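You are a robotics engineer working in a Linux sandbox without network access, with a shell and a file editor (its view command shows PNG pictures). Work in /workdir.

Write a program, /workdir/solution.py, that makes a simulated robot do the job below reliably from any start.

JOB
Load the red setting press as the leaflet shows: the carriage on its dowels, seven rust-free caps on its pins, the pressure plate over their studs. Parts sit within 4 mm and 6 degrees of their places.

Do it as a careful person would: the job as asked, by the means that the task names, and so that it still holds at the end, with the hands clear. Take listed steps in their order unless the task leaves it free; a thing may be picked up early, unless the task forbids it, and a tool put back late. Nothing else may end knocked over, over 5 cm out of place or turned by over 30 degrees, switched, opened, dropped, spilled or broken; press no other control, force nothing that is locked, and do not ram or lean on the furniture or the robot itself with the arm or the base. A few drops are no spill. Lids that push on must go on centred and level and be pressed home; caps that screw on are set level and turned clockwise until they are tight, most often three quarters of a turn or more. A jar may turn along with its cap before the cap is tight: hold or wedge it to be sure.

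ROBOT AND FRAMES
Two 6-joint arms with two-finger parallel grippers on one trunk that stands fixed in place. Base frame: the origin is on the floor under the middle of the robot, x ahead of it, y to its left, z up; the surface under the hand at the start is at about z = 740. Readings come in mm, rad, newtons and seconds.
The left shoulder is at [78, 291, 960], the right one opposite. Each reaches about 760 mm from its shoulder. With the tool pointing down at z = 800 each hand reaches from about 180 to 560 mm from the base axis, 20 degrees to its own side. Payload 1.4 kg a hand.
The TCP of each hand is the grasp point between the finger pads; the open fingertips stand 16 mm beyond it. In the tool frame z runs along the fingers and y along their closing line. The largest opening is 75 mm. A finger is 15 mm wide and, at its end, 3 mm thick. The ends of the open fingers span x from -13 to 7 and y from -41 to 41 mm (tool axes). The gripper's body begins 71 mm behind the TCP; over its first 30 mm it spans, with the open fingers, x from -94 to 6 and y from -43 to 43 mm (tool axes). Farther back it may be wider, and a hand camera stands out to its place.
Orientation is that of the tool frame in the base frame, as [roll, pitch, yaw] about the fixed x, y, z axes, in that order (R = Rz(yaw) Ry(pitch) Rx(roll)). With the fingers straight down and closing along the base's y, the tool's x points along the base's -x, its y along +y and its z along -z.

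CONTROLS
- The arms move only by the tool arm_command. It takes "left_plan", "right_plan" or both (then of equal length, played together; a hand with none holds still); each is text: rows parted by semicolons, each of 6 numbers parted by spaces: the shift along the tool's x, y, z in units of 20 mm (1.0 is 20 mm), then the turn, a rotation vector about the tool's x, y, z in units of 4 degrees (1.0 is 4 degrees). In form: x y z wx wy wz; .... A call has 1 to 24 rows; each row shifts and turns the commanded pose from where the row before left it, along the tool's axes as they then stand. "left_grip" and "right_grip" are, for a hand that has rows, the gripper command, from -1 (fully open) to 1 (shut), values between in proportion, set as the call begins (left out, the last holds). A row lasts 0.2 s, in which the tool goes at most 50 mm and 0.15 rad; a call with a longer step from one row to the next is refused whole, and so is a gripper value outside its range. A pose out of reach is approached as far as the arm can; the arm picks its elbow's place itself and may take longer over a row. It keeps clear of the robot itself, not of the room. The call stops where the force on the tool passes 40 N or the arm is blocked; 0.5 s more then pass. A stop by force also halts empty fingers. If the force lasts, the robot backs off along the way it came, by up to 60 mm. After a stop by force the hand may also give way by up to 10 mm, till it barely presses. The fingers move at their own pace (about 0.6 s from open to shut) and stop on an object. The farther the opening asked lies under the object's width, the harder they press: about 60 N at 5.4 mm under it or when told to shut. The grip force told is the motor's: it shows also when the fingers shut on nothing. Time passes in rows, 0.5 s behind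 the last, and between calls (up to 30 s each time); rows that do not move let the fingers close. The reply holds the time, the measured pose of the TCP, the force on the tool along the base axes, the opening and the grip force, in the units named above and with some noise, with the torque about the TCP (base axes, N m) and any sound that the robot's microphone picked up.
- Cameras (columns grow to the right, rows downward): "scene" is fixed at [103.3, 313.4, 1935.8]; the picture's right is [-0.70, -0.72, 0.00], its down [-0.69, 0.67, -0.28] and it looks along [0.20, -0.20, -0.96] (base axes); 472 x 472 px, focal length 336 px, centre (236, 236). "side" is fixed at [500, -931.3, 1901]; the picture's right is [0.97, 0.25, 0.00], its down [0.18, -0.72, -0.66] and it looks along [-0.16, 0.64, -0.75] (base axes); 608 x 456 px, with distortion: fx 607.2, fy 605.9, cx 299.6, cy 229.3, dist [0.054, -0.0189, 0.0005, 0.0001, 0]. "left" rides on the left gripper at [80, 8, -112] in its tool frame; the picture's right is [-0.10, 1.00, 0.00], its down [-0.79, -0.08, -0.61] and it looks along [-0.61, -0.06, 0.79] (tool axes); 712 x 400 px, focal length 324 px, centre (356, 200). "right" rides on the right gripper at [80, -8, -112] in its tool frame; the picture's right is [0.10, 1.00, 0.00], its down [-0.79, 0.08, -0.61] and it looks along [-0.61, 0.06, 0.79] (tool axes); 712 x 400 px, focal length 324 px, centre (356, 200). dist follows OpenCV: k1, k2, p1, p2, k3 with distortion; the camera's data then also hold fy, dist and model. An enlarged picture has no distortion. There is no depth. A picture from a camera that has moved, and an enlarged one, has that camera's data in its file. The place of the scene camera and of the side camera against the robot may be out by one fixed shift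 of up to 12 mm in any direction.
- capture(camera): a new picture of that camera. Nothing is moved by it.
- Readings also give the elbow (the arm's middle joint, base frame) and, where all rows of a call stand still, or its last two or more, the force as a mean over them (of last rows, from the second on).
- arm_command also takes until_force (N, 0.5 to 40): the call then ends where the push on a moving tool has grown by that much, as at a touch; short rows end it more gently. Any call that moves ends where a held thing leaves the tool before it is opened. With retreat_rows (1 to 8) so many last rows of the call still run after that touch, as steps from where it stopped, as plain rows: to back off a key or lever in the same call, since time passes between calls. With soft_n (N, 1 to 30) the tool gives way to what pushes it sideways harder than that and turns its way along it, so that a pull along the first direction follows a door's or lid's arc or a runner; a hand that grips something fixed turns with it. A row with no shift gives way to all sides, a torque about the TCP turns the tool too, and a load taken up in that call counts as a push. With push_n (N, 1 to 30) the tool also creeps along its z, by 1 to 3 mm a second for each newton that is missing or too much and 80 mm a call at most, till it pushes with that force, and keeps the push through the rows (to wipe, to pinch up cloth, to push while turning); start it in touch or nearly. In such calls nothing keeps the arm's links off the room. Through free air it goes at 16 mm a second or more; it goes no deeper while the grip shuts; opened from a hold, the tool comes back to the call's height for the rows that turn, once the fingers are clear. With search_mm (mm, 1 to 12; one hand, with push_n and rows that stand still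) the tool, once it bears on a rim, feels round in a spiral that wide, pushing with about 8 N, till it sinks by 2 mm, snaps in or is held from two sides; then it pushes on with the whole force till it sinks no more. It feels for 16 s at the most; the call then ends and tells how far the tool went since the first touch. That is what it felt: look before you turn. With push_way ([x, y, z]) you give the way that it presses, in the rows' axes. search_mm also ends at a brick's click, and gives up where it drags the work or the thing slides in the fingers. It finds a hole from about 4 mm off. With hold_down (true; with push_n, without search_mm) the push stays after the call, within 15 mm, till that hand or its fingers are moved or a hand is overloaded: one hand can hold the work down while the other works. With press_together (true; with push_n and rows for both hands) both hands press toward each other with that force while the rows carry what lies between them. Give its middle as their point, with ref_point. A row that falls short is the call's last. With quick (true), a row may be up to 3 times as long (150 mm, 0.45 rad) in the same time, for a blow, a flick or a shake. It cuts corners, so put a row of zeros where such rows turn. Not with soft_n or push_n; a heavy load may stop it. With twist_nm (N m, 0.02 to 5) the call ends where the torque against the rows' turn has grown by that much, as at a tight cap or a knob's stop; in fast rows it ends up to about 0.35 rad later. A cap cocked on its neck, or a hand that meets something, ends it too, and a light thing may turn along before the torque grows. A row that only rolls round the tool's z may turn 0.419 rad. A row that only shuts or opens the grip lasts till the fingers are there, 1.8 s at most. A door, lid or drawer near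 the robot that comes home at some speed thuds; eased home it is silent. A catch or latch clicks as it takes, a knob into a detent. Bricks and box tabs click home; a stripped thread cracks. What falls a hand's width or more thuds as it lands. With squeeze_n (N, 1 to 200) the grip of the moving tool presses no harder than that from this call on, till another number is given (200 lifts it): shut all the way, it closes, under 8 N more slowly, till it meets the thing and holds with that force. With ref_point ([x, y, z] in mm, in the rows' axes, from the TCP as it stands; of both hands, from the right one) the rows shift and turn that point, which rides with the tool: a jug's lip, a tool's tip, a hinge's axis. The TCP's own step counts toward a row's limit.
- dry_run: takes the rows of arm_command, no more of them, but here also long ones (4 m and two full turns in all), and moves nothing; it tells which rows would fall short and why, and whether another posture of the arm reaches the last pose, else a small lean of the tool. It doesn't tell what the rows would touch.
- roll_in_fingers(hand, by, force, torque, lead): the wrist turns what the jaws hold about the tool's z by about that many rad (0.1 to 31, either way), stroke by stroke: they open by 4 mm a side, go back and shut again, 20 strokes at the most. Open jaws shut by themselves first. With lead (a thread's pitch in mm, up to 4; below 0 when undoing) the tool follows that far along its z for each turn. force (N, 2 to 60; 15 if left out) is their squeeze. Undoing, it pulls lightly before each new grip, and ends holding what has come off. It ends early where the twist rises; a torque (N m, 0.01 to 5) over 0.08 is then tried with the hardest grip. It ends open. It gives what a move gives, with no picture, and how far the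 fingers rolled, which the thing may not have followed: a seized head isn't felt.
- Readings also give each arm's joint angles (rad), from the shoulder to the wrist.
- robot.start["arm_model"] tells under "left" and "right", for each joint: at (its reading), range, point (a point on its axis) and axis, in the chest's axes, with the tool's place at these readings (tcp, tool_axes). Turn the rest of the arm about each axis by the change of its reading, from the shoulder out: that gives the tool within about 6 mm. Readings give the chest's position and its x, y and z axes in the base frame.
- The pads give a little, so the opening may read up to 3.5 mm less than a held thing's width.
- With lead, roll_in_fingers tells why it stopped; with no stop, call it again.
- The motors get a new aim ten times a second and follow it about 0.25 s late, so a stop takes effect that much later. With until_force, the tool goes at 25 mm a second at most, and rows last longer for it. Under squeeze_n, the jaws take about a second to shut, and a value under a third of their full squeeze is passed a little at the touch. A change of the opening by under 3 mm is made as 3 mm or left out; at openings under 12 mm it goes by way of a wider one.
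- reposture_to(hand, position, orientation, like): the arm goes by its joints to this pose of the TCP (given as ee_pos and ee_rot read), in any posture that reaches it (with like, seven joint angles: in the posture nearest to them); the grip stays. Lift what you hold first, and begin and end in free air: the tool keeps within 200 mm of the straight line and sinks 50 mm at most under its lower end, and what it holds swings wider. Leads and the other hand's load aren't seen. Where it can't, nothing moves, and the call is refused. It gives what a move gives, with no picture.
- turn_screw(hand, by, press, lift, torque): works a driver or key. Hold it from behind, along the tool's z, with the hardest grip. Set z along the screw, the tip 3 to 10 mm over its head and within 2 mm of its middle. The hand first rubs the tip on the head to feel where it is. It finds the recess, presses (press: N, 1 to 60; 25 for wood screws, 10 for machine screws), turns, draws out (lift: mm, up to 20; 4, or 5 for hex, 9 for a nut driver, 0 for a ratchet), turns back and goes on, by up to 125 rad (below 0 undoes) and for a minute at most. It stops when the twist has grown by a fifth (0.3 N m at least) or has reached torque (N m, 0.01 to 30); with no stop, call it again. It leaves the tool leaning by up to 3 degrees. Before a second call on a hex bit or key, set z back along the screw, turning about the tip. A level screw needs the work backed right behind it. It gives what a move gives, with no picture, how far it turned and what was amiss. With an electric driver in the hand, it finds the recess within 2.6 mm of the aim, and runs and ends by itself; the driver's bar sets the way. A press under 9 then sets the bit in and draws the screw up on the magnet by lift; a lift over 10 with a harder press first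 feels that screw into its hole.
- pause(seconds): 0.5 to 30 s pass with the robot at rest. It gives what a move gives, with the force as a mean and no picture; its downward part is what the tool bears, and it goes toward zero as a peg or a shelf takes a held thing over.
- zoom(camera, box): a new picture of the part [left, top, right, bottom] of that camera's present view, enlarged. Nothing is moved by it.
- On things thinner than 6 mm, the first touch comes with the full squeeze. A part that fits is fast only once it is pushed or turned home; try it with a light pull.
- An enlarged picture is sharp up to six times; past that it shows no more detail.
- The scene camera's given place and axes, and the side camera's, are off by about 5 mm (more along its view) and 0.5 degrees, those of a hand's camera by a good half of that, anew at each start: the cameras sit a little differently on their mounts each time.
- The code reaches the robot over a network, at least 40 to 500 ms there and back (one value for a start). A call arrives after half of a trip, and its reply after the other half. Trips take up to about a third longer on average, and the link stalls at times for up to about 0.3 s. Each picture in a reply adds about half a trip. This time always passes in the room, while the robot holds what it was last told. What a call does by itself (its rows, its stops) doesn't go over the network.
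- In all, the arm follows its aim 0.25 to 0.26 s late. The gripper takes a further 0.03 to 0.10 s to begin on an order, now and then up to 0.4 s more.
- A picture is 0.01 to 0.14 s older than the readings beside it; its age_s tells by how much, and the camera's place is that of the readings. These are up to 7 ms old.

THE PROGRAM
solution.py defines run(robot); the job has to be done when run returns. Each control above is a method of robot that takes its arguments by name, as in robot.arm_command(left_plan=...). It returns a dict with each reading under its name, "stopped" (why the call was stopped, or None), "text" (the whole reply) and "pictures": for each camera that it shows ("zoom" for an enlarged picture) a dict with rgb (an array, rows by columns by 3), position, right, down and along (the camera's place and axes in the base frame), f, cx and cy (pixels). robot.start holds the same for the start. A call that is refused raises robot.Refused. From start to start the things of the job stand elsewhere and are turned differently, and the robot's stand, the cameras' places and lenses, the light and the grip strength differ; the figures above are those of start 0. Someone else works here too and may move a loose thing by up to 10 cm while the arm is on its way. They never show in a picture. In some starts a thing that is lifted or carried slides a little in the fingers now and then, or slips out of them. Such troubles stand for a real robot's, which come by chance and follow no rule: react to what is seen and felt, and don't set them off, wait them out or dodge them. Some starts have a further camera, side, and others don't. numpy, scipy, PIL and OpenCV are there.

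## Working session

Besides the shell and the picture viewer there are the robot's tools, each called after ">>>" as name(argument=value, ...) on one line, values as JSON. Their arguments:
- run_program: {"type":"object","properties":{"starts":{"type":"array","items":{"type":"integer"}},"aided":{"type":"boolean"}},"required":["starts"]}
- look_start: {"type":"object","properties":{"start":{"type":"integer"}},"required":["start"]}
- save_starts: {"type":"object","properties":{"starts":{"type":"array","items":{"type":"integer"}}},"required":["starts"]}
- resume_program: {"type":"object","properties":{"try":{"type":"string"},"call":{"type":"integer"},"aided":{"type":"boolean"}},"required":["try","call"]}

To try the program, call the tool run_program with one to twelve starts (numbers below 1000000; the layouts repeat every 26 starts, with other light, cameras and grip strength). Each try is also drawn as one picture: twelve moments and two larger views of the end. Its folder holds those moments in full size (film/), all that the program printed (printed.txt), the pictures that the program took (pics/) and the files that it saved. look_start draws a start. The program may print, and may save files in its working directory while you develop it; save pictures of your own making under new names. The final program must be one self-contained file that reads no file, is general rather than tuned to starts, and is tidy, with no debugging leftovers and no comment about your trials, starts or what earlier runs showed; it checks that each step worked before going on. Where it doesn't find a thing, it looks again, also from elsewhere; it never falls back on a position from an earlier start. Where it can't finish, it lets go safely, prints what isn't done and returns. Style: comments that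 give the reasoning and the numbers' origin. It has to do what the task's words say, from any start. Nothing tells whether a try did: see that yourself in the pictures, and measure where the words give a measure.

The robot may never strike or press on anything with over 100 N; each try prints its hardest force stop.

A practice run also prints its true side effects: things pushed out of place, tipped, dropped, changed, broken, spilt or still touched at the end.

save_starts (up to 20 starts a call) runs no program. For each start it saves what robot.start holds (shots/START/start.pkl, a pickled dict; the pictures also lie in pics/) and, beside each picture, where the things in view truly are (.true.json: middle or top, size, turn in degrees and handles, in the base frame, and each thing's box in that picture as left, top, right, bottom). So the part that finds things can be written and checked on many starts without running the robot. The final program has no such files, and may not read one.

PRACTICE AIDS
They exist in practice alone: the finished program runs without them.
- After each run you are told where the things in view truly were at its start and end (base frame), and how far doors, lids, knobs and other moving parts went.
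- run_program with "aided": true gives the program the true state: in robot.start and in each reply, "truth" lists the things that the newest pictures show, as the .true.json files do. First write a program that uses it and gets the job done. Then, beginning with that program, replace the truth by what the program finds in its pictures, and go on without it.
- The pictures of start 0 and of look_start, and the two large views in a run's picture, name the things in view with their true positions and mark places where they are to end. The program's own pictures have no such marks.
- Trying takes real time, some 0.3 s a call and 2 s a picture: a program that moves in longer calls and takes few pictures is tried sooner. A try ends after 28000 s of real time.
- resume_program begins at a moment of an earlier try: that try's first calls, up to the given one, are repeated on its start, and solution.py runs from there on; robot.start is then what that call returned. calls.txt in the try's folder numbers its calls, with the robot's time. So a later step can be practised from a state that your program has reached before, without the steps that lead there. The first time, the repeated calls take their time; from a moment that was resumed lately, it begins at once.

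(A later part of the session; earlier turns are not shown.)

```bash
cd /workdir && ls && wc -l src/*.py dev/*.py && cat src/a_geom.py src/b_shapes.py src/c_things.py
```

```text
dev
pics
runs
shots
show.py
solution.py
src
start0
   135 src/a_geom.py
   107 src/b_shapes.py
   124 src/c_things.py
   190 src/d_vision.py
    78 src/e_belief.py
   135 src/f_arm.py
   182 src/g_plan.py
   216 src/h_world.py
   317 src/i_job.py
    28 dev/ba.py
    15 dev/base.py
    28 dev/base2.py
    12 dev/crop.py
    21 dev/env.py
    74 dev/fit0.py
    22 dev/layouts.py
    13 dev/mont.py
    12 dev/pics.py
    57 dev/pmodel.py
    29 dev/rect.py
    28 dev/t_ekf.py
    34 dev/t_plan.py
    28 dev/t_rows.py
    44 dev/t_scan.py
    70 dev/x_debug.py
    20 dev/x_step.py
    21 dev/x_survey.py
  2040 total
import functools
import math

import cv2
import numpy as np
from scipy.spatial import ConvexHull
from scipy.spatial.transform import Rotation

# ======================================================================================
# Frames.  Lengths are in mm, angles in rad; a pose is a 4 x 4 matrix.
# ======================================================================================
DEG = math.pi / 180
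UP = np.array([0.0, 0.0, 1.0])
HANDS = ("left", "right")


def pose(p=(0, 0, 0), R=None):
    T = np.eye(4)
    T[:3, 3] = p
    if R is not None:
        T[:3, :3] = R
    return T


def inv(T):
    return pose(-T[:3, :3].T @ T[:3, 3], T[:3, :3].T)


def apply(T, P):
    return np.asarray(P, float) @ T[:3, :3].T + T[:3, 3]


def turn(v):
    return cv2.Rodrigues(np.asarray(v, float))[0]


def turn_vector(R):
    return Rotation.from_matrix(R).as_rotvec()


def rot_z(a):
    return turn([0.0, 0.0, a])


def flat(x, y, z, yaw=0.0):
    """Pose of a thing that stands upright."""
    return pose((x, y, z), rot_z(yaw))


def yaw_of(T):
    return math.atan2(T[1, 0], T[0, 0])


def lean_of(T):
    return math.acos(min(1.0, max(-1.0, T[2, 2])))


def wrap(a, period=2 * math.pi):
    return (a + period / 2) % period - period / 2


def unit(v):
    return v / np.maximum(np.linalg.norm(v, axis=-1, keepdims=True), 1e-9)


def nudge(T, d):
    """T shifted by d[:3] and turned by d[3:] about its own origin, both along the outer axes."""
    return pose(T[:3, 3] + d[:3], turn(d[3:]) @ T[:3, :3])


def offset(A, B):
    """The d for which nudge(A, d) is B."""
    return np.r_[B[:3, 3] - A[:3, 3], turn_vector(B[:3, :3] @ A[:3, :3].T)]


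def shifted(T, v):
    return pose(T[:3, 3] + v, T[:3, :3])


def tool_axes(heading, tilt):
    """Fingers down with the camera at the back, then swung forward by tilt, toward heading.
    The closing line stays level, so an upright round thing can be held at any tilt."""
    return rot_z(heading) @ turn([0.0, -tilt, 0.0]) @ np.diag([-1.0, 1.0, -1.0])


# ======================================================================================
# Arm kinematics.  Link sizes and joint ranges are those of robot.start["arm_model"].
# Joints here: azimuth, shoulder, elbow, wrist pitch, wrist swing, roll (the last two 0 when straight).
# ======================================================================================
ARM_BASE = {"left": np.array([60.0, 300.0, 960.0]), "right": np.array([60.0, -300.0, 960.0])}
SHOULDER_OUT, UPPER_ARM, FOREARM, FOREARM_BEND = 20.0, 264.0, 252.3, 0.2398
WRIST_LINK, TCP_ALONG, TCP_ASIDE = 74.0, 166.2, 44.3
JOINT_LOW = np.array([-2.58, -1.536, 0.035, -1.536, -1.536, -2.059])
JOINT_HIGH = np.array([2.58, 2.059, 3.054, 1.536, 1.536, 2.059])


def forward(hand, q):
    """Tool pose, a point on each joint's axis, and those axes."""
    out = np.array([math.cos(q[0]), math.sin(q[0]), 0.0])
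    side = np.array([-out[1], out[0], 0.0])
    way = lambda a: math.sin(a) * out + math.cos(a) * UP
    pitch = q[1] + q[2] + q[3]
    shoulder = ARM_BASE[hand] + SHOULDER_OUT * out
    elbow = shoulder + UPPER_ARM * way(q[1])
    wrist = elbow + FOREARM * way(q[1] + q[2] - FOREARM_BEND)
    knuckle = wrist + WRIST_LINK * way(pitch)
    x0 = way(pitch + math.pi / 2)
    z = math.cos(q[4]) * way(pitch) + math.sin(q[4]) * side
    y0 = math.cos(q[4]) * side - math.sin(q[4]) * way(pitch)
    x = math.cos(q[5]) * x0 + math.sin(q[5]) * y0
    y = math.cos(q[5]) * y0 - math.sin(q[5]) * x0
    T = pose(knuckle + TCP_ALONG * z + TCP_ASIDE * x, np.array([x, y, z]).T)
    return (T, np.array([ARM_BASE[hand], shoulder, elbow, wrist, knuckle, knuckle]),
            np.array([UP, side, side, side, -x0, z]))


def inverse(hand, T):
    """Joint angles (elbow up) for a tool pose; where the links are too short, the elbow comes out straight."""
    x, z = T[:3, 0], T[:3, 2]
    k = T[:3, 3] - TCP_ALONG * z - TCP_ASIDE * x - ARM_BASE[hand]
    azimuth = math.atan2(k[1], k[0])
    out = np.array([math.cos(azimuth), math.sin(azimuth), 0.0])
    side = np.array([-out[1], out[0], 0.0])
    swing = math.asin(max(-1.0, min(1.0, z @ side)))
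    pitch = math.atan2(z @ out, z[2]) % (2 * math.pi)
    r = k @ out - SHOULDER_OUT - WRIST_LINK * math.sin(pitch)
    h = k[2] - WRIST_LINK * math.cos(pitch)
    c = (r * r + h * h - UPPER_ARM ** 2 - FOREARM ** 2) / (2 * UPPER_ARM * FOREARM)
    c = max(-1.0, min(1.0, c))
    bend = math.acos(c)
    shoulder = math.atan2(r, h) - math.atan2(FOREARM * math.sin(bend), UPPER_ARM + FOREARM * c)
    x0 = math.cos(pitch) * out - math.sin(pitch) * UP
    y0 = math.cos(swing) * side - math.sin(swing) * (math.sin(pitch) * out + math.cos(pitch) * UP)
    elbow = bend + FOREARM_BEND
    return np.array([azimuth, shoulder, elbow, pitch - shoulder - elbow, swing, math.atan2(x @ y0, x @ x0)])


# ======================================================================================
# Shapes.  A shape has edges (to be matched with pictures) and convex solids (which hide
# edges and which the arm must keep clear of), all in its own frame.
# ======================================================================================
class Solid:
    """The convex hull of some points, kept as half spaces."""

    def __init__(self, points):
        self.points = points = np.asarray(points, float)
        planes = ConvexHull(points).equations
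        planes = planes[np.unique(np.round(planes, 3) + 0.0, axis=0, return_index=True)[1]]
        self.n, self.d = planes[:, :3], planes[:, 3]
        self.low, self.high = points.min(0), points.max(0)
        self.middle = (self.low + self.high) / 2
        self.radius = np.linalg.norm(points - self.middle, axis=1).max()

    def distance(self, P):
        """Signed distance; round corners it comes out a little short, which is the safe side."""
        return (P @ self.n.T + self.d).max(-1)

    def hides(self, eye, P, grow):
        """Which points P lie behind the solid (made larger by grow) as seen from eye."""
        ray = P - eye
        t = np.clip(ray @ (self.middle - eye) / (ray * ray).sum(1), 0, 1)
        near = np.linalg.norm(eye + t[:, None] * ray - self.middle, axis=1) < self.radius + 2 * abs(grow)
        hidden = np.zeros(len(P), bool)
        if near.any():
            rate = ray[near] @ self.n.T
            rate[np.abs(rate) < 1e-9] = 1e-9
            cut = -(self.n @ eye + self.d - grow) / rate
            enter = np.where(rate < 0, cut, 0.0).max(1)
            leave = np.where(rate > 0, cut, 1.0).min(1)
            hidden[near] = enter < leave
        return hidden


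def box_points(x, y, z):
    return [(a, b, c) for a in x for b in y for c in z]


def ring_points(centre, profile, n=12):
    a = np.arange(n) * 2 * math.pi / n
    return np.vstack([np.c_[centre[0] + r * np.cos(a), centre[1] + r * np.sin(a), np.full(n, z)] for r, z in profile])


def hexagon(radius):
    return [(radius * math.cos(a), radius * math.sin(a)) for a in (30 + 60 * np.arange(6)) * DEG]


class Shape:
    def __init__(self, spacing):
        self.spacing = spacing
        self.points, self.steps = np.zeros((0, 3)), np.zeros((0, 3))
        self.cones, self.bends, self.solids = [], [], []

    def line(self, *corners):
        for a, b in zip(np.array(corners, float), np.array(corners[1:], float)):
            n = max(1, round(np.linalg.norm(b - a) / self.spacing))
            self._add(a + np.outer(np.arange(n) + 0.5, b - a) / n, np.tile((b - a) / n, (n, 1)))

    def circle(self, centre, r, z):
        self._add(*self._ring(centre, r, z))

    def lathe(self, centre, profile, rims=()):
        """A convex turned body; profile is (radius, height) from below, rims are its sharp rings."""
        self.cones += [(*centre, *a, *b) for a, b in zip(profile, profile[1:])]
        self.solids.append(Solid(ring_points(centre, profile)))
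        for i in rims:
            self.circle(centre, *profile[i])
        for i in set(range(1, len(profile) - 1)) - set(rims):
            points, steps = self._ring(centre, *profile[i])
            out = np.cross(unit(steps), UP)
            faces = [out * (b[1] - a[1]) - UP * (b[0] - a[0]) for a, b in (profile[i - 1:i + 1], profile[i:i + 2])]
            self.bends.append((points, steps, *faces))

    def block(self, points):
        self.solids.append(Solid(points))

    def _ring(self, centre, r, z):
        n = max(12, round(2 * math.pi * r / self.spacing))
        a = np.arange(n) * 2 * math.pi / n
        return ring_points(centre, [(r, z)], n), np.c_[-np.sin(a), np.cos(a), 0 * a] * 2 * math.pi * r / n

    def _add(self, points, steps):
        self.points, self.steps = np.vstack([self.points, points]), np.vstack([self.steps, steps])

    def edges(self, eye):
        """Edge samples and their steps: the sharp edges, and the turned bodies' outlines seen from eye."""
        points, steps = [self.points], [self.steps]
        for x, y, r0, z0, r1, z1 in self.cones:
            graze = (r0 + (r1 - r0) / (z1 - z0) * (eye[2] - z0)) / max(math.hypot(eye[0] - x, eye[1] - y), 1e-6)
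            if abs(graze) >= 1:
                continue
            n = max(1, round(math.hypot(r1 - r0, z1 - z0) / self.spacing))
            for sign in (-1, 1):
                a = math.atan2(eye[1] - y, eye[0] - x) + sign * math.acos(graze)
                start = np.array([x + r0 * math.cos(a), y + r0 * math.sin(a), z0])
                step = np.array([(r1 - r0) * math.cos(a), (r1 - r0) * math.sin(a), z1 - z0]) / n
                points.append(start + np.outer(np.arange(n) + 0.5, step))
                steps.append(np.tile(step, (n, 1)))
        for ring, step, below, above in self.bends:
            outline = ((eye - ring) * below).sum(1) * ((eye - ring) * above).sum(1) < 0
            points.append(ring[outline])
            steps.append(step[outline])
        return np.vstack(points), np.vstack(steps)


# ======================================================================================
# The things.  Their sizes are measured in the hand cameras' pictures.  Each frame has its
# origin in the middle of the thing's underside; the press's lies on the table under the centre
# pin's place, with x toward its rear and y toward its left.
# ======================================================================================
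TABLE = 740.0
BED, DOWEL_TOP, COLLAR, PIN_TOP = 33.8, 52.0, 12.8, 59.0
CAP_RADIUS, CAP_SHOULDER, CAP_TOP, STUD_RADIUS = 18.3, 63.0, 78.0, 7.3
TRAY_HALF, TRAY_FLOOR = (131.0, 68.0), 6.0
PINS = [(0.0, 0.0)] + hexagon(50.0)


def press_shape():
    s = Shape(4.0)
    front, head, rear, inner, outer, base = -105.6, 141.7, 273.0, 139.5, 151.4, 22.0
    for x, y, z in (((-80, 88), (-88, 88), (base, BED)),                  # bed
                    ((head, rear), (-outer, outer), (251, 276)),          # head
                    ((177, 228), (-25, 25), (276, 390))):                 # cylinder
        s.line(*[(x[i], y[j], z[1]) for i, j in ((0, 0), (1, 0), (1, 1), (0, 1), (0, 0))])
        s.block(box_points(x, y, z))
    s.block(box_points((front, rear), (-outer, outer), (0, base)))
    s.block(box_points((rear - 12, rear), (-outer, outer), (0, 251)))
    s.block(ring_points((200, 0), [(56, 160), (56, 251)]))                # ram
    s.block(box_points((185, 220), (-150, -25), (276, 380)))              # room for the hose
    s.line((front, -outer, 0), (front, outer, 0))
    s.line((front, -inner, base), (front, inner, base))
    for k in (-1, 1):
        s.lathe((52, 66 * k), [(3, BED), (3, DOWEL_TOP)], [1])
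        s.circle((-68.3, 76.8 * k), 4, BED)                               # screw heads
        s.circle((-90.4, 116.1 * k), 5, base + 0.5)
        s.circle((113, 116.1 * k), 5, base + 0.5)
        s.block([(x, y * k, z) for y in (inner, outer)                    # side wall
                 for x, z in ((front, 0), (front, 85), (head, 251), (rear, 251), (rear, 0))])
        for y in (inner, outer):
            s.line((front, y * k, base), (front, y * k, 85), (head, y * k, 251))
        s.line((front, inner * k, 85), (front, outer * k, 85))
        s.line((front, outer * k, 0), (rear, outer * k, 0), (rear, outer * k, 276))
        s.line((front, inner * k, base), (rear - 12, inner * k, base))
        s.line(*[(x, 128.4 * k, z) for x, z in ((218.6, 61.3), (-56, 61.3), (-56, 71.8), (218.6, 71.8))])
        s.block(box_points((-56, 218.6), (129 * k, inner * k), (61.3, 71.8)))     # lamp strip
        s.line(*[(x, y * k, 29) for x, y in ((240, 52.1), (94, 52.1), (94, 64.3), (240, 64.3))])   # rail
        s.block(ring_points((205, 82 * k), [(9, base), (9, 251)], 6))     # post
    return s


def carriage_shape():
    s = Shape(2.5)
    rim = [(68, -78), (68, 78), (-12, 78), (-68, 40), (-68, -40), (-12, -78)]
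    s.line(*[(*c, 5) for c in rim + rim[:1]])
    s.block([(*c, z) for c in rim for z in (0, 5)])
    for k in (-1, 1):
        s.circle((52, 66 * k), 5, 5)
    for c in PINS:
        s.lathe(c, [(18, 5), (18, COLLAR)], [0, 1])
        s.lathe(c, [(13.7, COLLAR), (13.7, 37.5), (5.5, PIN_TOP)], [1, 2])
    return s


def plate_shape():
    s = Shape(2.5)
    s.lathe((0, 0), [(68, 0), (68, 6.5)], [0, 1])
    for c in PINS[1:]:
        s.circle(c, 9.8, 6.5)
    s.lathe((0, 0), [(15, 6.5), (15, 36)], [0, 1])
    return s


def cap_shape():
    s = Shape(2.0)
    s.lathe((0, 0), [(CAP_RADIUS, 0), (CAP_RADIUS, 52), (15.7, 58.6), (10.4, CAP_SHOULDER)], [0])
    s.lathe((0, 0), [(STUD_RADIUS, CAP_SHOULDER), (STUD_RADIUS, CAP_TOP)], [0, 1])
    return s


def tray_shape():
    s = Shape(4.0)
    x, y = TRAY_HALF
    for z in (0, 30):
        s.line((-x, -y, z), (x, -y, z), (x, y, z), (-x, y, z), (-x, -y, z))
    s.block(box_points((-x, x), (-y, y), (0, 30)))
    return s


def bench_shape():
    """What stands round the press, in the press's frame; it is only kept clear of."""
    s = Shape(4.0)
    s.block(box_points((-228, 468), (-548, 652), (-40, 0)))               # table top
    s.block(box_points((468, 600), (-1000, 1000), (-40, 900)))            # wall
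    s.block([(x, y, z) for y in (190, 625) for x, z in ((200, 0), (330, 320), (468, 320), (468, 0))])   # leaflet
    s.block(box_points((265, 445), (-385, -255), (0, 25)))                # calculator
    s.block(box_points((355, 445), (-525, -435), (0, 260)))               # radio
    s.block(box_points((-228, 468), (-1000, -585), (-40, 80)))            # the next bench with its crate
    return s


def trunk_shape():
    """The board that carries the arms and the mast behind it, in the base frame."""
    s = Shape(4.0)
    s.block(box_points((-60, 180), (-420, 420), (853, 895)))
    s.block(box_points((-50, 30), (-40, 40), (895, 2000)))
    return s


# A finger's cross sections in the tool frame: z, least x, thickness.  Its straight edge is at x = 6.
FINGER = np.array([(16, -7.5, 3), (-11, -32, 7.6), (-45, -70, 22), (-64, -94, 28)])


@functools.cache
def gripper_shape(gap):
    s = Shape(2.5)
    for k in (-1, 1):
        y = lambda t: k * (gap / 2 + t)
        s.line((-53.7, y(2.6), -36), (-7.5, y(0.1), 15.6), (5.9, y(0), 15.6), (5.9, y(2.9), 15.6),
               (5.9, y(7.65), -11), (5.9, y(21.9), -45))
        for pair in zip(FINGER, FINGER[1:]):
            s.block([p for z, x, t in pair for p in box_points((x, 6), (y(0), y(t)), (z,))])
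    s.block(box_points((-94, 6), (-80, 80), (-100, -64)))
    return s


SHAPES = {"press": press_shape(), "carriage": carriage_shape(), "plate": plate_shape(), "cap": cap_shape(),
          "tray": tray_shape(), "bench": bench_shape(), "trunk": trunk_shape()}
```

```bash
cd /workdir && cat src/d_vision.py src/e_belief.py
```

```text
# ======================================================================================
# Vision: a shape's edges are laid onto the edges of a picture.
# ======================================================================================
def camera_pose(data):
    axes = np.array([data["right"], data["down"], data["along"]], float).T
    return pose(data["position"], Rotation.from_matrix(axes).as_matrix())


class Picture:
    def __init__(self, data, camera):
        self.camera, self.rgb = camera, np.ascontiguousarray(data["rgb"][..., :3])
        self.f, self.centre = data["f"], np.array([data["cx"], data["cy"]])
        if np.any(data.get("dist", 0)):
            lens = lambda fy: np.array([[self.f, 0, data["cx"] - 0.5], [0, fy, data["cy"] - 0.5], [0, 0, 1]])
            self.rgb = cv2.undistort(self.rgb, lens(data.get("fy", self.f)), np.array(data["dist"], float),
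                                     None, lens(self.f))
        self.size = np.array(self.rgb.shape[1::-1])
        self.image = cv2.GaussianBlur(self.rgb.astype(np.float32), (0, 0), 0.7)
        self.slopes = [cv2.Sobel(self.image, -1, *d) / 8 for d in ((1, 0), (0, 1))]
        # Most of a picture is plain, so its median slope is its grain; an edge has to stand out from that.
        self.faint = 2.0 + 2.5 * float(np.median(np.sqrt((self.slopes[0] ** 2).mean(2))))
        self._maps = {}

    def pixels(self, Q):
        return self.centre + self.f * Q[..., :2] / np.maximum(Q[..., 2:], 1.0)

    def shows(self, Q, border=3):
        u = self.pixels(Q)
        return (Q[..., 2] > 20) & (u > border).all(-1) & (u < self.size - border).all(-1)

    def edge_strength(self, u, normals, blur):
        """How much edge with these normals lies near the pixels u (last but one axis: the samples)."""
        if not self._maps:
            g = np.array([((self.slopes[0] * math.cos(a) + self.slopes[1] * math.sin(a)) ** 2).mean(2)
                          for a in np.arange(8) * math.pi / 8])
            g = g / (g + self.faint ** 2)
            self._maps[0] = np.maximum(g - np.roll(g, 4, 0), 0)       # texture, strong both ways, cancels
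        if blur not in self._maps:
            self._maps[blur] = np.array([np.pad(cv2.GaussianBlur(m, (0, 0), blur), 1) for m in self._maps[0]])
        way = np.round(np.arctan2(normals[:, 1], normals[:, 0]) * 8 / math.pi).astype(int) % 8
        v = np.clip(u + 1, 0, self.size + 1).astype(np.int32)
        return self._maps[blur][way, v[..., 1], v[..., 0]]

    def crossings(self, u, normals, reach):
        """Offsets and strengths (0 to 1) of the edges that cross each normal within reach pixels."""
        along = np.arange(-reach - 1, reach + 1.01, 0.5)
        profile = 0
        for aside in (-1, 0, 1):
            at = u[:, None] - 0.5 + along[:, None] * normals[:, None] + aside * normals[:, None, ::-1] * (1, -1)
            profile = profile + cv2.remap(self.image, at.astype(np.float32), None, cv2.INTER_LINEAR,
                                          borderMode=cv2.BORDER_REPLICATE) / 3
        slope = np.sqrt(((profile[:, 2:] - profile[:, :-2]) ** 2).mean(2))
        a, b, c = slope[:, :-2], slope[:, 1:-1], slope[:, 2:]
        peak = (b > a) & (b >= c)
        return (along[2:-2] + peak * 0.25 * (a - c) / np.minimum(a - 2 * b + c, -1e-6),
                peak * b ** 2 / (b ** 2 + self.faint ** 2))


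def unhidden(Q, blockers):
    """Which points of the camera's frame no blocker (shape, pose in that frame, growth) hides."""
    free = np.ones(len(Q), bool)
    for shape, X, grow in blockers:
        back = inv(X)
        local = apply(back, Q)
        for solid in shape.solids:
            i = np.flatnonzero(free)
            free[i[solid.hides(back[:3, 3], local[i], grow)]] = False
    return free


class Outline:
    """The edge samples that a picture should show of a shape at the pose X in the camera's frame."""

    def __init__(self, picture, shape, X, blockers=(), border=3):
        self.picture = picture
        points, steps = shape.edges(inv(X)[:3, 3])
        Q = apply(X, points)
        keep = unhidden(Q, [(shape, X, -0.5)])
        whole = keep.sum()
        keep &= picture.shows(Q, border)
        keep[keep] = unhidden(Q[keep], blockers)
        self.points, self.steps, self.share = points[keep], steps[keep], keep.sum() / max(whole, 1)
        self.put(X)

    def put(self, X):
        """Pixels, normals, weights (one for 4 pixels of edge) and the pixels' rates for a nudge of X."""
        self.X, Q, half = X, apply(X, self.points), self.steps @ X[:3, :3].T / 2
        self.u = self.picture.pixels(Q)
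        run = self.picture.pixels(Q + half) - self.picture.pixels(Q - half)
        self.normals = unit(run)[:, ::-1] * (-1, 1)
        self.weights = np.minimum(1.0, np.linalg.norm(run, axis=1) / 4)
        depth = np.maximum(Q[:, 2, None, None], 1.0)
        shift = (np.eye(2, 3) - Q[:, :2, None] * UP / depth) * self.picture.f / depth
        self.rates = np.concatenate([shift, np.cross((Q - X[:3, 3])[:, None], shift)], 2)

    def guesses(self, spread):
        """The few best poses on a grid over 3 sigma of spread, and the grid's step in pixels."""
        root = np.linalg.cholesky(spread)
        moves = self.rates @ root
        size, ways = np.linalg.eigh(np.einsum("nij,nik->jk", moves, moves) / len(moves))
        size, step = np.sqrt(np.maximum(size, 1e-9)), 2.0
        while np.prod(2 * np.round(3 * size / step) + 1) > 12000:
            step += 1.0
        axes = [np.arange(-n, n + 1) * step / s for n, s in zip(np.round(3 * size / step), size)]
        grid = np.stack(np.meshgrid(*axes), -1).reshape(-1, 6)
        grid = grid[np.linalg.norm(grid, axis=1) < 3.6]
        some = slice(None, None, 1 + len(moves) // 250)
        u = self.u[some] + np.einsum("nij,gj->gni", moves[some] @ ways, grid, optimize=True)
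        merit = self.picture.edge_strength(u, self.normals[some], 0.6 * step) @ self.weights[some]
        merit *= 1 - 0.01 * (grid ** 2).sum(1)
        found = []
        while len(found) < 4 and merit.max() > 0.6 * (found[0][0] if found else 0):
            best = grid[merit.argmax()]
            found.append((merit.max(), nudge(self.X, root @ ways @ best)))
            merit[np.linalg.norm((grid - best) * size, axis=1) < 2.1 * step] = 0
        return [X for _, X in found] or [self.X], step

    def settle(self, prior, spread, widths):
        """Pulls the samples onto the picture's edges, with a catch range (pixels) that narrows."""
        stiffness = np.linalg.inv(spread)
        for width in widths:
            at, strength = self.picture.crossings(self.u, self.normals, int(3 * width) + 1)
            J, d, back = np.einsum("ni,nij->nj", self.normals, self.rates), np.zeros(6), offset(prior, self.X)
            for _ in range(4):
                near = strength * np.exp(-0.5 * ((at - (J @ d)[:, None]) / width) ** 2)
                total = near.sum(1) + 1e-9
                miss = (near * at).sum(1) / total
                pull = J.T * (self.weights * total / (total + 0.15) / width ** 2)
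                d = np.linalg.solve(pull @ J + stiffness, pull @ miss - stiffness @ back)
            self.put(nudge(self.X, d))
        # score: the share of the outline that lies on an edge; info and rest: what the picture alone says.
        self.score = float(near.max(1) @ self.weights / self.weights.sum())
        self.info = pull @ J + np.diag([1e-5] * 3 + [1e-1] * 3)
        self.rest = np.linalg.solve(self.info, pull @ (miss - J @ d))
        return self


def fit(picture, shape, X, spread, blockers):
    """The best Outline near the pose X, which is known to the covariance spread; None if too little shows."""
    first = Outline(picture, shape, X, blockers)
    if first.weights.sum() < 15:
        return None
    guesses, step = first.guesses(spread)
    best = None
    for guess in guesses:
        first.put(guess)
        first.settle(X, spread, [w for w in (7, 5, 3.5, 2.5, 1.7) if w <= step])
        again = Outline(picture, shape, first.X, blockers)
        if again.weights.sum() >= 15:
            again.settle(X, spread, (1.3, 1.0, 1.0))
            d = offset(X, again.X)
            again.surprise = float(d @ np.linalg.solve(spread, d))
            again.merit = again.score - 0.005 * again.surprise
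            if best is None or again.merit > best.merit:
                best = again
    return best


def scan(picture, shape, places, step, yaws, count):
    """Merits and poses of the likeliest ways for a shape to stand on places (step mm apart) at these yaws."""
    view = inv(picture.camera.world())
    places = places[picture.shows(apply(view, places), 0)]
    if not len(places):
        return []
    distance = np.linalg.norm(apply(view, places), axis=1).mean()
    blur = max(2.0, round(0.5 * step * picture.f / distance))
    merit, turned = np.zeros(len(places)), np.zeros(len(places))
    # Within a tile of a tenth of the distance the outline keeps its form.
    tiles = np.unique(np.round(places / (0.1 * distance)), axis=0, return_inverse=True)[1].ravel()
    for tile in range(tiles.max() + 1):
        i = np.flatnonzero(tiles == tile)
        middle = places[i].mean(0)
        for yaw in yaws:
            o = Outline(picture, shape, view @ flat(*middle, yaw), border=-1e4)
            some = slice(None, None, 1 + len(o.u) // 120)
            if len(o.u) < 10:
                continue
            Q = apply(o.X, o.points[some]) + ((places[i] - middle) @ view[:3, :3].T)[:, None]
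            m = picture.edge_strength(picture.pixels(Q), o.normals[some], blur) @ o.weights[some]
            m /= o.weights[some].sum()
            turned[i] = np.where(m > merit[i], yaw, turned[i])
            merit[i] = np.maximum(m, merit[i])
    found = []
    while len(found) < count and merit.max() > 0:
        i = merit.argmax()
        found.append((merit[i], flat(*places[i], turned[i])))
        merit[np.linalg.norm(places - places[i], axis=1) < 22] = 0
    return found


# ======================================================================================
# Belief: one Kalman filter over the arms' errors, the cameras' places and the things' poses.
# Only relative poses are ever seen, so they have to share one covariance.
# ======================================================================================
def skew(p):
    return np.cross(np.eye(3), p)


class Belief:
    def __init__(self):
        self.P, self.parts = np.zeros((0, 0)), []

    def add(self, part, sigma):
        part.index = len(self.P) + np.arange(len(sigma))
        self.P = np.pad(self.P, (0, len(sigma)))
        self.parts.append(part)
        self.forget(part.index, sigma)

    def forget(self, index, sigma, keep=0.0):
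        self.P[index] *= keep
        self.P[:, index] *= keep
        self.P[index, index] += (1 - keep ** 2) * np.square(sigma)

    def seen_from(self, camera, frame):
        """A frame's pose in a camera's frame, and its rates for the state."""
        C, T = camera.world(), frame.world()
        J = frame.twists() - camera.twists()
        return inv(C) @ T, np.vstack([C[:3, :3].T @ (J[:3] - skew(T[:3, 3]) @ J[3:]), C[:3, :3].T @ J[3:]])

    def predict(self, camera, frame):
        X, H = self.seen_from(camera, frame)
        return X, H @ self.P @ H.T + np.diag(np.square([0.3] * 3 + [0.002] * 3))

    def measure(self, camera, frame, outline):
        # Neighbouring samples share their errors, and the shapes are only good to 0.2 mm and 0.1 degree.
        noise = 3 * np.linalg.inv(outline.info) + np.diag(np.square([0.2] * 3 + [0.1 * DEG] * 3))
        done = np.zeros(len(self.P))
        for _ in range(3):
            X, H = self.seen_from(camera, frame)
            gain = self.P @ H.T @ np.linalg.inv(H @ self.P @ H.T + noise)
            change = gain @ (offset(X, outline.X) + outline.rest + H @ done)
            for part in self.parts:
                part.shift((change - done)[part.index])
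            done = change
        self.P = self.P - gain @ H @ self.P
        self.P = (self.P + self.P.T) / 2


class Frame:
    """An uncertain pose: in the base frame, or in the tool frame of the arm that it rides on."""

    def __init__(self, belief, T, sigma, arm=None):
        self.belief, self.T, self.arm = belief, T, arm
        belief.add(self, sigma)

    def put(self, T, sigma, arm=None):
        self.T, self.arm = T, arm
        self.belief.forget(self.index, sigma)

    def shift(self, d):
        self.T = nudge(self.T, d)

    def world(self):
        return self.arm.tool() @ self.T if self.arm else self.T

    def twists(self):
        """The frame's motion (shift at the base's origin, turn) for each number of the state."""
        J = self.arm.twists() if self.arm else np.zeros((6, len(self.belief.P)))
        R = self.arm.tool()[:3, :3] if self.arm else np.eye(3)
        J[:, self.index] = np.block([[R, skew(self.world()[:3, 3]) @ R], [0 * R, R]])
        return J


def sigma(shift, height, lean, yaw):
    """Standard deviations of a pose, from mm and degrees."""
    return np.array([shift, shift, height, lean * DEG, lean * DEG, yaw * DEG])
```

```bash
cd /workdir && cat src/f_arm.py src/g_plan.py
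```

```text
# ======================================================================================
# An arm.  Its readings are out by a few degrees in each joint; the belief holds that error as a
# lasting part and a small part (play, sag) that is forgotten as the arm moves.
# ======================================================================================
JOINT_ERROR = np.array([1.3, 1.3, 1.3, 3.0, 3.0, 3.5]) * DEG
PLAY = np.r_[np.array([0.15, 0.2, 0.2, 0.3, 0.3, 0.3]) * DEG, 0.6, 0.6, 0.6]
OPEN = 75.0


class Trouble(Exception):
    """A step did not go as planned; the job looks again and tries anew."""


class Arm:
    def __init__(self, robot, hand, belief):
        self.robot, self.hand, self.belief = robot, hand, belief
        self.error, self.q, self.load, self.opening = np.zeros(15), None, None, OPEN
        belief.add(self, np.r_[JOINT_ERROR, PLAY])
        self.note(robot.start)
        self.mount = inv(self.read()) @ camera_pose(robot.start["pictures"][hand])
        self.camera = Frame(belief, self.mount, sigma(3, 3, 0.3, 0.3), self)
        self.fingers = Frame(belief, np.eye(4), sigma(0.2, 0.2, 0.1, 0.1), self)

    def note(self, reply):
        self.gap, self.force = reply[self.hand + "_finger_gap"], np.array(reply[self.hand + "_force"])
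        self.reads(pose(reply[self.hand + "_ee_pos"],
                        Rotation.from_euler("xyz", reply[self.hand + "_ee_rot"]).as_matrix()))

    def reads(self, T):
        q = inverse(self.hand, T)
        if self.q is not None:
            self.loosen(math.exp(-np.linalg.norm(q - self.q) / 0.7))
        self.q = q

    def loosen(self, keep):
        self.belief.forget(self.index[6:], PLAY, keep)
        self.error[6:] *= keep

    def shift(self, d):
        self.error = self.error + d

    def read(self):
        return forward(self.hand, self.q)[0]

    def joints(self):
        return self.q + self.error[:6] + self.error[6:12]

    def tool(self):
        """Where the tool truly is, as far as is known."""
        return shifted(forward(self.hand, self.joints())[0], self.error[12:])

    def twists(self):
        _, points, axes = forward(self.hand, self.joints())
        J = np.zeros((6, len(self.belief.P)))
        J[:, self.index] = np.hstack([np.hstack([np.cross(points, axes), axes]).T] * 2 + [np.eye(6, 3)])
        return J

    def readings_for(self, T):
        """The joint readings at which the tool truly is at T."""
        return inverse(self.hand, shifted(T, -self.error[12:])) - self.error[:6] - self.error[6:12]

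    def command(self, rows, **options):
        plan = "; ".join(" ".join(f"{v:.4f}" for v in row) for row in rows)
        reply = self.robot.arm_command(**{self.hand + "_plan": plan}, **options)
        self.note(reply)
        return reply["stopped"]

    def follow(self, path, pace=30.0, **options):
        """Goes through the true poses of path at pace mm a row; returns why it was stopped, if it was."""
        goals = [forward(self.hand, self.readings_for(T))[0] for T in path]
        while goals:
            # Each call starts from the reading, so that errors do not add up.
            at, rows = self.read(), []
            while goals and len(rows) < 22:
                d = offset(at, goals[0])
                n = math.ceil(max(np.linalg.norm(d[:3]) / pace, np.linalg.norm(d[3:]) / 0.13, 0.5))
                step = nudge(at, d / n)
                X, at = inv(at) @ step, step
                rows.append(np.r_[X[:3, 3] / 20, turn_vector(X[:3, :3]) / (4 * DEG)])
                if n == 1:
                    goals.pop(0)
            stopped = self.command(rows + [np.zeros(6)] * (0 if goals else 2), **options)
            if stopped:
                return stopped
        return None

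    def go(self, T, within=1.0, pace=15.0, **options):
        """Goes straight to T, to within so many mm sideways and about twice that in height.  Each move
        comes to rest some 0.6 mm off by chance, so small misses are only half made up for."""
        for _ in range(10):
            d = offset(self.tool(), T)
            miss = max(np.linalg.norm(d[:2]), abs(d[2]) / 1.8, np.linalg.norm(d[3:]) / (0.7 * DEG))
            if miss < within:
                break
            stopped = self.follow([nudge(self.tool(), d * (1.0 if miss > 2.0 else 0.6))], pace, **options)
            if stopped:
                return stopped
        return None

    def open(self, gap, **options):
        self.opening = gap
        self.command([np.zeros(6)] * 5, **{self.hand + "_grip": 1 - gap / (OPEN / 2)}, **options)

    def picture(self):
        data = self.robot.capture(camera=self.hand)["pictures"][self.hand]
        self.reads(camera_pose(data) @ inv(self.mount))
        return Picture(data, self.camera)


def hand_balls(gap):
    """The gripper as balls (x, y, z, radius) in the tool frame; points where it has to get into gaps."""
    balls = []
    for z in (16, 11, 5, -2, -11, -20, -30, -41, -52, -64):
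        x0, t = (np.interp(-z, -FINGER[:, 0], FINGER[:, i]) for i in (1, 2))
        xs = np.linspace(x0, 6, 2 + int((6 - x0) / (7 if z > -25 else 16)))
        balls += [(x, k * (gap / 2 + y), z, 0) for x in xs for y in (0, t) for k in (-1, 1)]
    balls += [(x, y, -77, 14) for x in np.linspace(-82, -6, 5) for y in (-31, -10, 10, 31)]            # body
    balls += [(x, y, z, 1) for x in np.linspace(-94, 6, 6) for y in (-43, 43) for z in (-64, -90)]
    balls += [(-44, 0, z, 32) for z in (-105, -125, -145)]                                             # housing
    return np.array(balls + [(87, 0, -118, 25), (50, 0, -118, 14), (20, 0, -118, 14)])                 # camera


def link_balls(hand, q):
    """Forearm, wrist and their motors as balls in the base frame, about 5 mm fatter than they are."""
    _, (_, _, elbow, wrist, knuckle, _), axes = forward(hand, q)
    centres = [elbow + s * (wrist - elbow) for s in np.linspace(0, 1, 7)]
    centres += [(wrist + knuckle) / 2, knuckle, knuckle + 22 * axes[4], knuckle + 44 * axes[4]]
    return np.c_[centres, [55] + [48] * 6 + [46, 39, 39, 39]]


def thing_balls(shape):
    points = np.vstack([solid.points for solid in shape.solids] + [shape.points[::4]])
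    return np.c_[points, np.zeros(len(points))]


# ======================================================================================
# Planning: how much room a pose has, free ways between poses, and holds.
# ======================================================================================
AMPLE = 30.0        # more clearance than this makes no difference
LOOSE_TOP = TRAY_FLOOR + CAP_TOP


class Room:
    """Obstacles, given as (shape, pose)."""

    def __init__(self, obstacles):
        self.groups = []
        for shape, T in obstacles:
            boxes = [apply(T, solid.points) for solid in shape.solids]
            self.groups.append((inv(T), shape.solids, np.min([b.min(0) for b in boxes], 0),
                                np.max([b.max(0) for b in boxes], 0)))

    def clearance(self, balls):
        """The least distance from the obstacles for each set of balls (sets x balls x 4)."""
        return self.each(balls[..., :3].reshape(-1, 3), balls[..., 3].ravel()).reshape(balls.shape[:2]).min(1)

    def each(self, P, r=0.0):
        least, r = np.full(len(P), AMPLE), r + np.zeros(len(P))
        close = lambda Q, reach, low, high: np.flatnonzero(
            (np.abs(Q - (low + high) / 2) < (high - low) / 2 + reach[:, None] + AMPLE).all(1))
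        for back, solids, low, high in self.groups:
            i = close(P, r, low, high)
            local, reach = apply(back, P[i]), r[i]
            for solid in solids if len(i) else ():
                j = close(local, reach, solid.low, solid.high)
                least[i[j]] = np.minimum(least[i[j]], solid.distance(local[j]) - reach[j])
        return least


def placed(poses, balls):
    poses = np.asarray(poses)
    P = balls[:, :3] @ poses[:, :3, :3].transpose(0, 2, 1) + poses[:, None, :3, 3]
    return np.concatenate([P, np.broadcast_to(balls[:, 3:], (*P.shape[:2], 1))], 2)


def slack(arm, T):
    """How far (rad) the joints are from their stops, and from a straight or a tightly folded elbow."""
    q = arm.readings_for(T)
    return min((q - JOINT_LOW).min(), (JOINT_HIGH - q).min(), q[2] - FOREARM_BEND - 0.2, 2.65 - q[2])


def clearance(arm, room, poses, balls):
    """For each tool pose, the room that the arm has with these balls on its tool."""
    links = np.array([link_balls(arm.hand, inverse(arm.hand, T)) for T in poses])
    return room.clearance(np.concatenate([placed(poses, balls), links], 1))


def polar(arm, T):
    v = T[:3, 3] - ARM_BASE[arm.hand]
    azimuth = math.atan2(v[1], v[0])
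    return np.array([azimuth, math.hypot(v[0], v[1]), T[2, 3]]), rot_z(-azimuth) @ T[:3, :3]


def from_polar(arm, c, R):
    x, y, _ = ARM_BASE[arm.hand]
    return pose((x + c[1] * math.cos(c[0]), y + c[1] * math.sin(c[0]), c[2]), rot_z(c[0]) @ R)


def sweep(arm, A, B):
    """Poses from A to B, 25 mm or 0.1 rad apart, on an arc about the arm's base."""
    (a, Ra), (b, Rb) = polar(arm, A), polar(arm, B)
    swing, spin = abs(b[0] - a[0]), turn_vector(Rb @ Ra.T)
    length = math.hypot(swing * max(a[1], b[1]), *(b - a)[1:])
    n = math.ceil(max(length / 25, (np.linalg.norm(spin) + swing) / 0.1, 0.5))
    return [from_polar(arm, a + s * (b - a), turn(s * spin) @ Ra) for s in np.arange(1, n + 1) / n]


def find_way(arm, room, balls, A, B, margin=14.0):
    """Poses from A to B that keep the margin (less near an end that has less itself), or None.
    Two trees grow from the ends toward random poses till they meet; then corners are cut."""
    ends = np.array([A[:3, 3], B[:3, 3]])
    tight = clearance(arm, room, [A, B], balls) - 1.5
    stiff = min(0.03, slack(arm, A) - 0.02, slack(arm, B) - 0.02)

    def leg(start, end):
        """The free part of the sweep, and whether that is all of it."""
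        poses = sweep(arm, start, end)
        away = np.linalg.norm(np.array(poses)[:, None, :3, 3] - ends, axis=2)
        free = clearance(arm, room, poses, balls) >= np.minimum(margin, (tight + 0.1 * away).min(1))
        n = np.argmin(np.r_[free & [slack(arm, T) >= stiff for T in poses], False])
        return poses[:n], n == len(poses)

    def grow(tree, T):
        """A tree is a list of ways from its root; the one that ends nearest to T is carried on toward it."""
        way = min(tree, key=lambda w: np.linalg.norm(offset(w[-1], T) * (1, 1, 1, 150, 150, 150)))
        poses, whole = leg(way[-1], T)
        tree += [way + poses[:n] for n in {len(poses) // 2, len(poses)} if n]
        return way + poses, whole

    (a, Ra), (b, Rb) = polar(arm, A), polar(arm, B)
    random, trees, T = np.random.default_rng(0), ([[A]], [[B]]), B
    for n in range(600):
        out, _ = grow(trees[n % 2], T)
        back, met = grow(trees[1 - n % 2], out[-1])
        if met:
            way = (out + back[-2::-1])[::1 - 2 * (n % 2)]
            for _ in range(min(25, 5 * n)):
                i, j = sorted(random.integers(len(way), size=2))
                poses, whole = leg(way[i], way[j])
                if whole and len(poses) < j - i:
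                    way[i + 1:j + 1] = poses
            return way[1:]
        s = random.choice([0, 1, random.random()])
        R = Ra if random.random() > s else Rb
        R = rot_z(random.random() * math.atan2(R[0, 1], R[1, 1]) + random.normal(0, 0.15)) @ R
        if not arm.load and random.random() < 0.4:
            R = R @ turn([0, random.uniform(-0.6, 0.6), 0])
        T = from_polar(arm, a + s * (b - a) + random.random() * random.uniform((-0.4, -260, -40), (0.4, 100, 220)), R)
    return None


# A cap is held by its stud, the carriage by its centre pin, the plate by its knob.  For each: the width
# there, the opening to come in with, and the heights over its underside that the fingertips may reach to.
GRIPS = {"cap": (2 * STUD_RADIUS, 34.0, [CAP_SHOULDER + 1.5]), "carriage": (27.4, 39.0, [17.0, 25.0]),
         "plate": (30.0, 50.0, [15.0, 24.0])}
PINCH = np.array([-1.0, 0.0, 10.0])       # a line through this point crosses the fingertip fully at any tilt
TILTS, HEADINGS = np.arange(0, 66, 5) * DEG, np.arange(36) * 10 * DEG


def hold_pose(floor, tilt, heading):
    """The tool's pose in the frame of the thing that it holds."""
    R = tool_axes(heading, tilt)
    lowest = min((R @ (np.array([x, 0, FINGER[0, 0]]) - PINCH))[2] for x in (6, FINGER[0, 1]))
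    return pose((floor - lowest) * UP - R @ PINCH, R)


def crowding(room):
    """A cost for having only so many mm of room: 1 at 8 mm, 8 at 2 mm, too much under 1.5 mm."""
    return np.where(room < 1.5, np.inf, np.exp((8 - np.maximum(room, 0)) / 2.9))


class Holds:
    """All the holds of one kind of thing, as an array by height, tilt and heading."""

    def __init__(self, kind):
        self.width, self.opening, floors = GRIPS[kind]
        self.floor = floors[0]
        self.size = (len(floors), len(TILTS), len(HEADINGS))
        self.poses = np.array([hold_pose(f, t, h) for f in floors for t in TILTS for h in HEADINGS])
        self.balls = hand_balls(self.opening)
        # The thing itself counts only where it is not to be gripped: the carriage's outer pins.
        pins = Shape(1)
        pins.solids = [s for s in SHAPES[kind].solids if np.linalg.norm(s.middle[:2]) > 30]
        own = crowding(Room([(pins, np.eye(4))] if pins.solids else []).clearance(placed(self.poses, self.balls)))
        # The deepest grip is the firmest, and a moderate tilt shows the camera the most.
        self.cost = (own.reshape(self.size) + 1.5 * np.arange(len(floors))[:, None, None]
                     + ((TILTS[:, None] - 20 * DEG) / (25 * DEG)) ** 2)

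    def at(self, arm, room, T, lift):
        """What each hold costs where the thing stands at T and is to go straight up or down by lift."""
        cost, poses = np.full(len(self.poses), np.inf), T @ self.poses
        if np.linalg.norm(T[:2, 3] - ARM_BASE[arm.hand][:2]) > 760:
            return cost.reshape(self.size)
        ease = np.array([slack(arm, P) for P in poses])
        i = np.flatnonzero(ease > 0.02)
        ease[i] = np.minimum(ease[i], [slack(arm, shifted(P, lift * UP)) for P in poses[i]])
        least = np.full(len(poses), AMPLE)
        for rise in np.linspace(0, lift, 3):
            i = np.flatnonzero((ease > 0.02) & (least >= 1.5))
            if len(i):
                least[i] = np.minimum(least[i], clearance(arm, room, [shifted(P, rise * UP) for P in poses[i]],
                                                          self.balls))
        i = np.flatnonzero(ease > 0.02)
        cost[i] = crowding(least[i]) + 4 * np.exp(-ease[i] / 0.15)
        return cost.reshape(self.size)


HOLDS = {kind: Holds(kind) for kind in GRIPS}
SYMMETRY = {"cap": 36, "plate": 6, "carriage": 1}       # how many of the 36 headings' turns leave it the same


def any_turn(cost, kind):
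    """The costs of holds at a place where the thing may be set down in any of its equal turns."""
    n = SYMMETRY[kind]
    return np.min([np.roll(cost, k * 36 // n, 2) for k in range(n)], 0)
```

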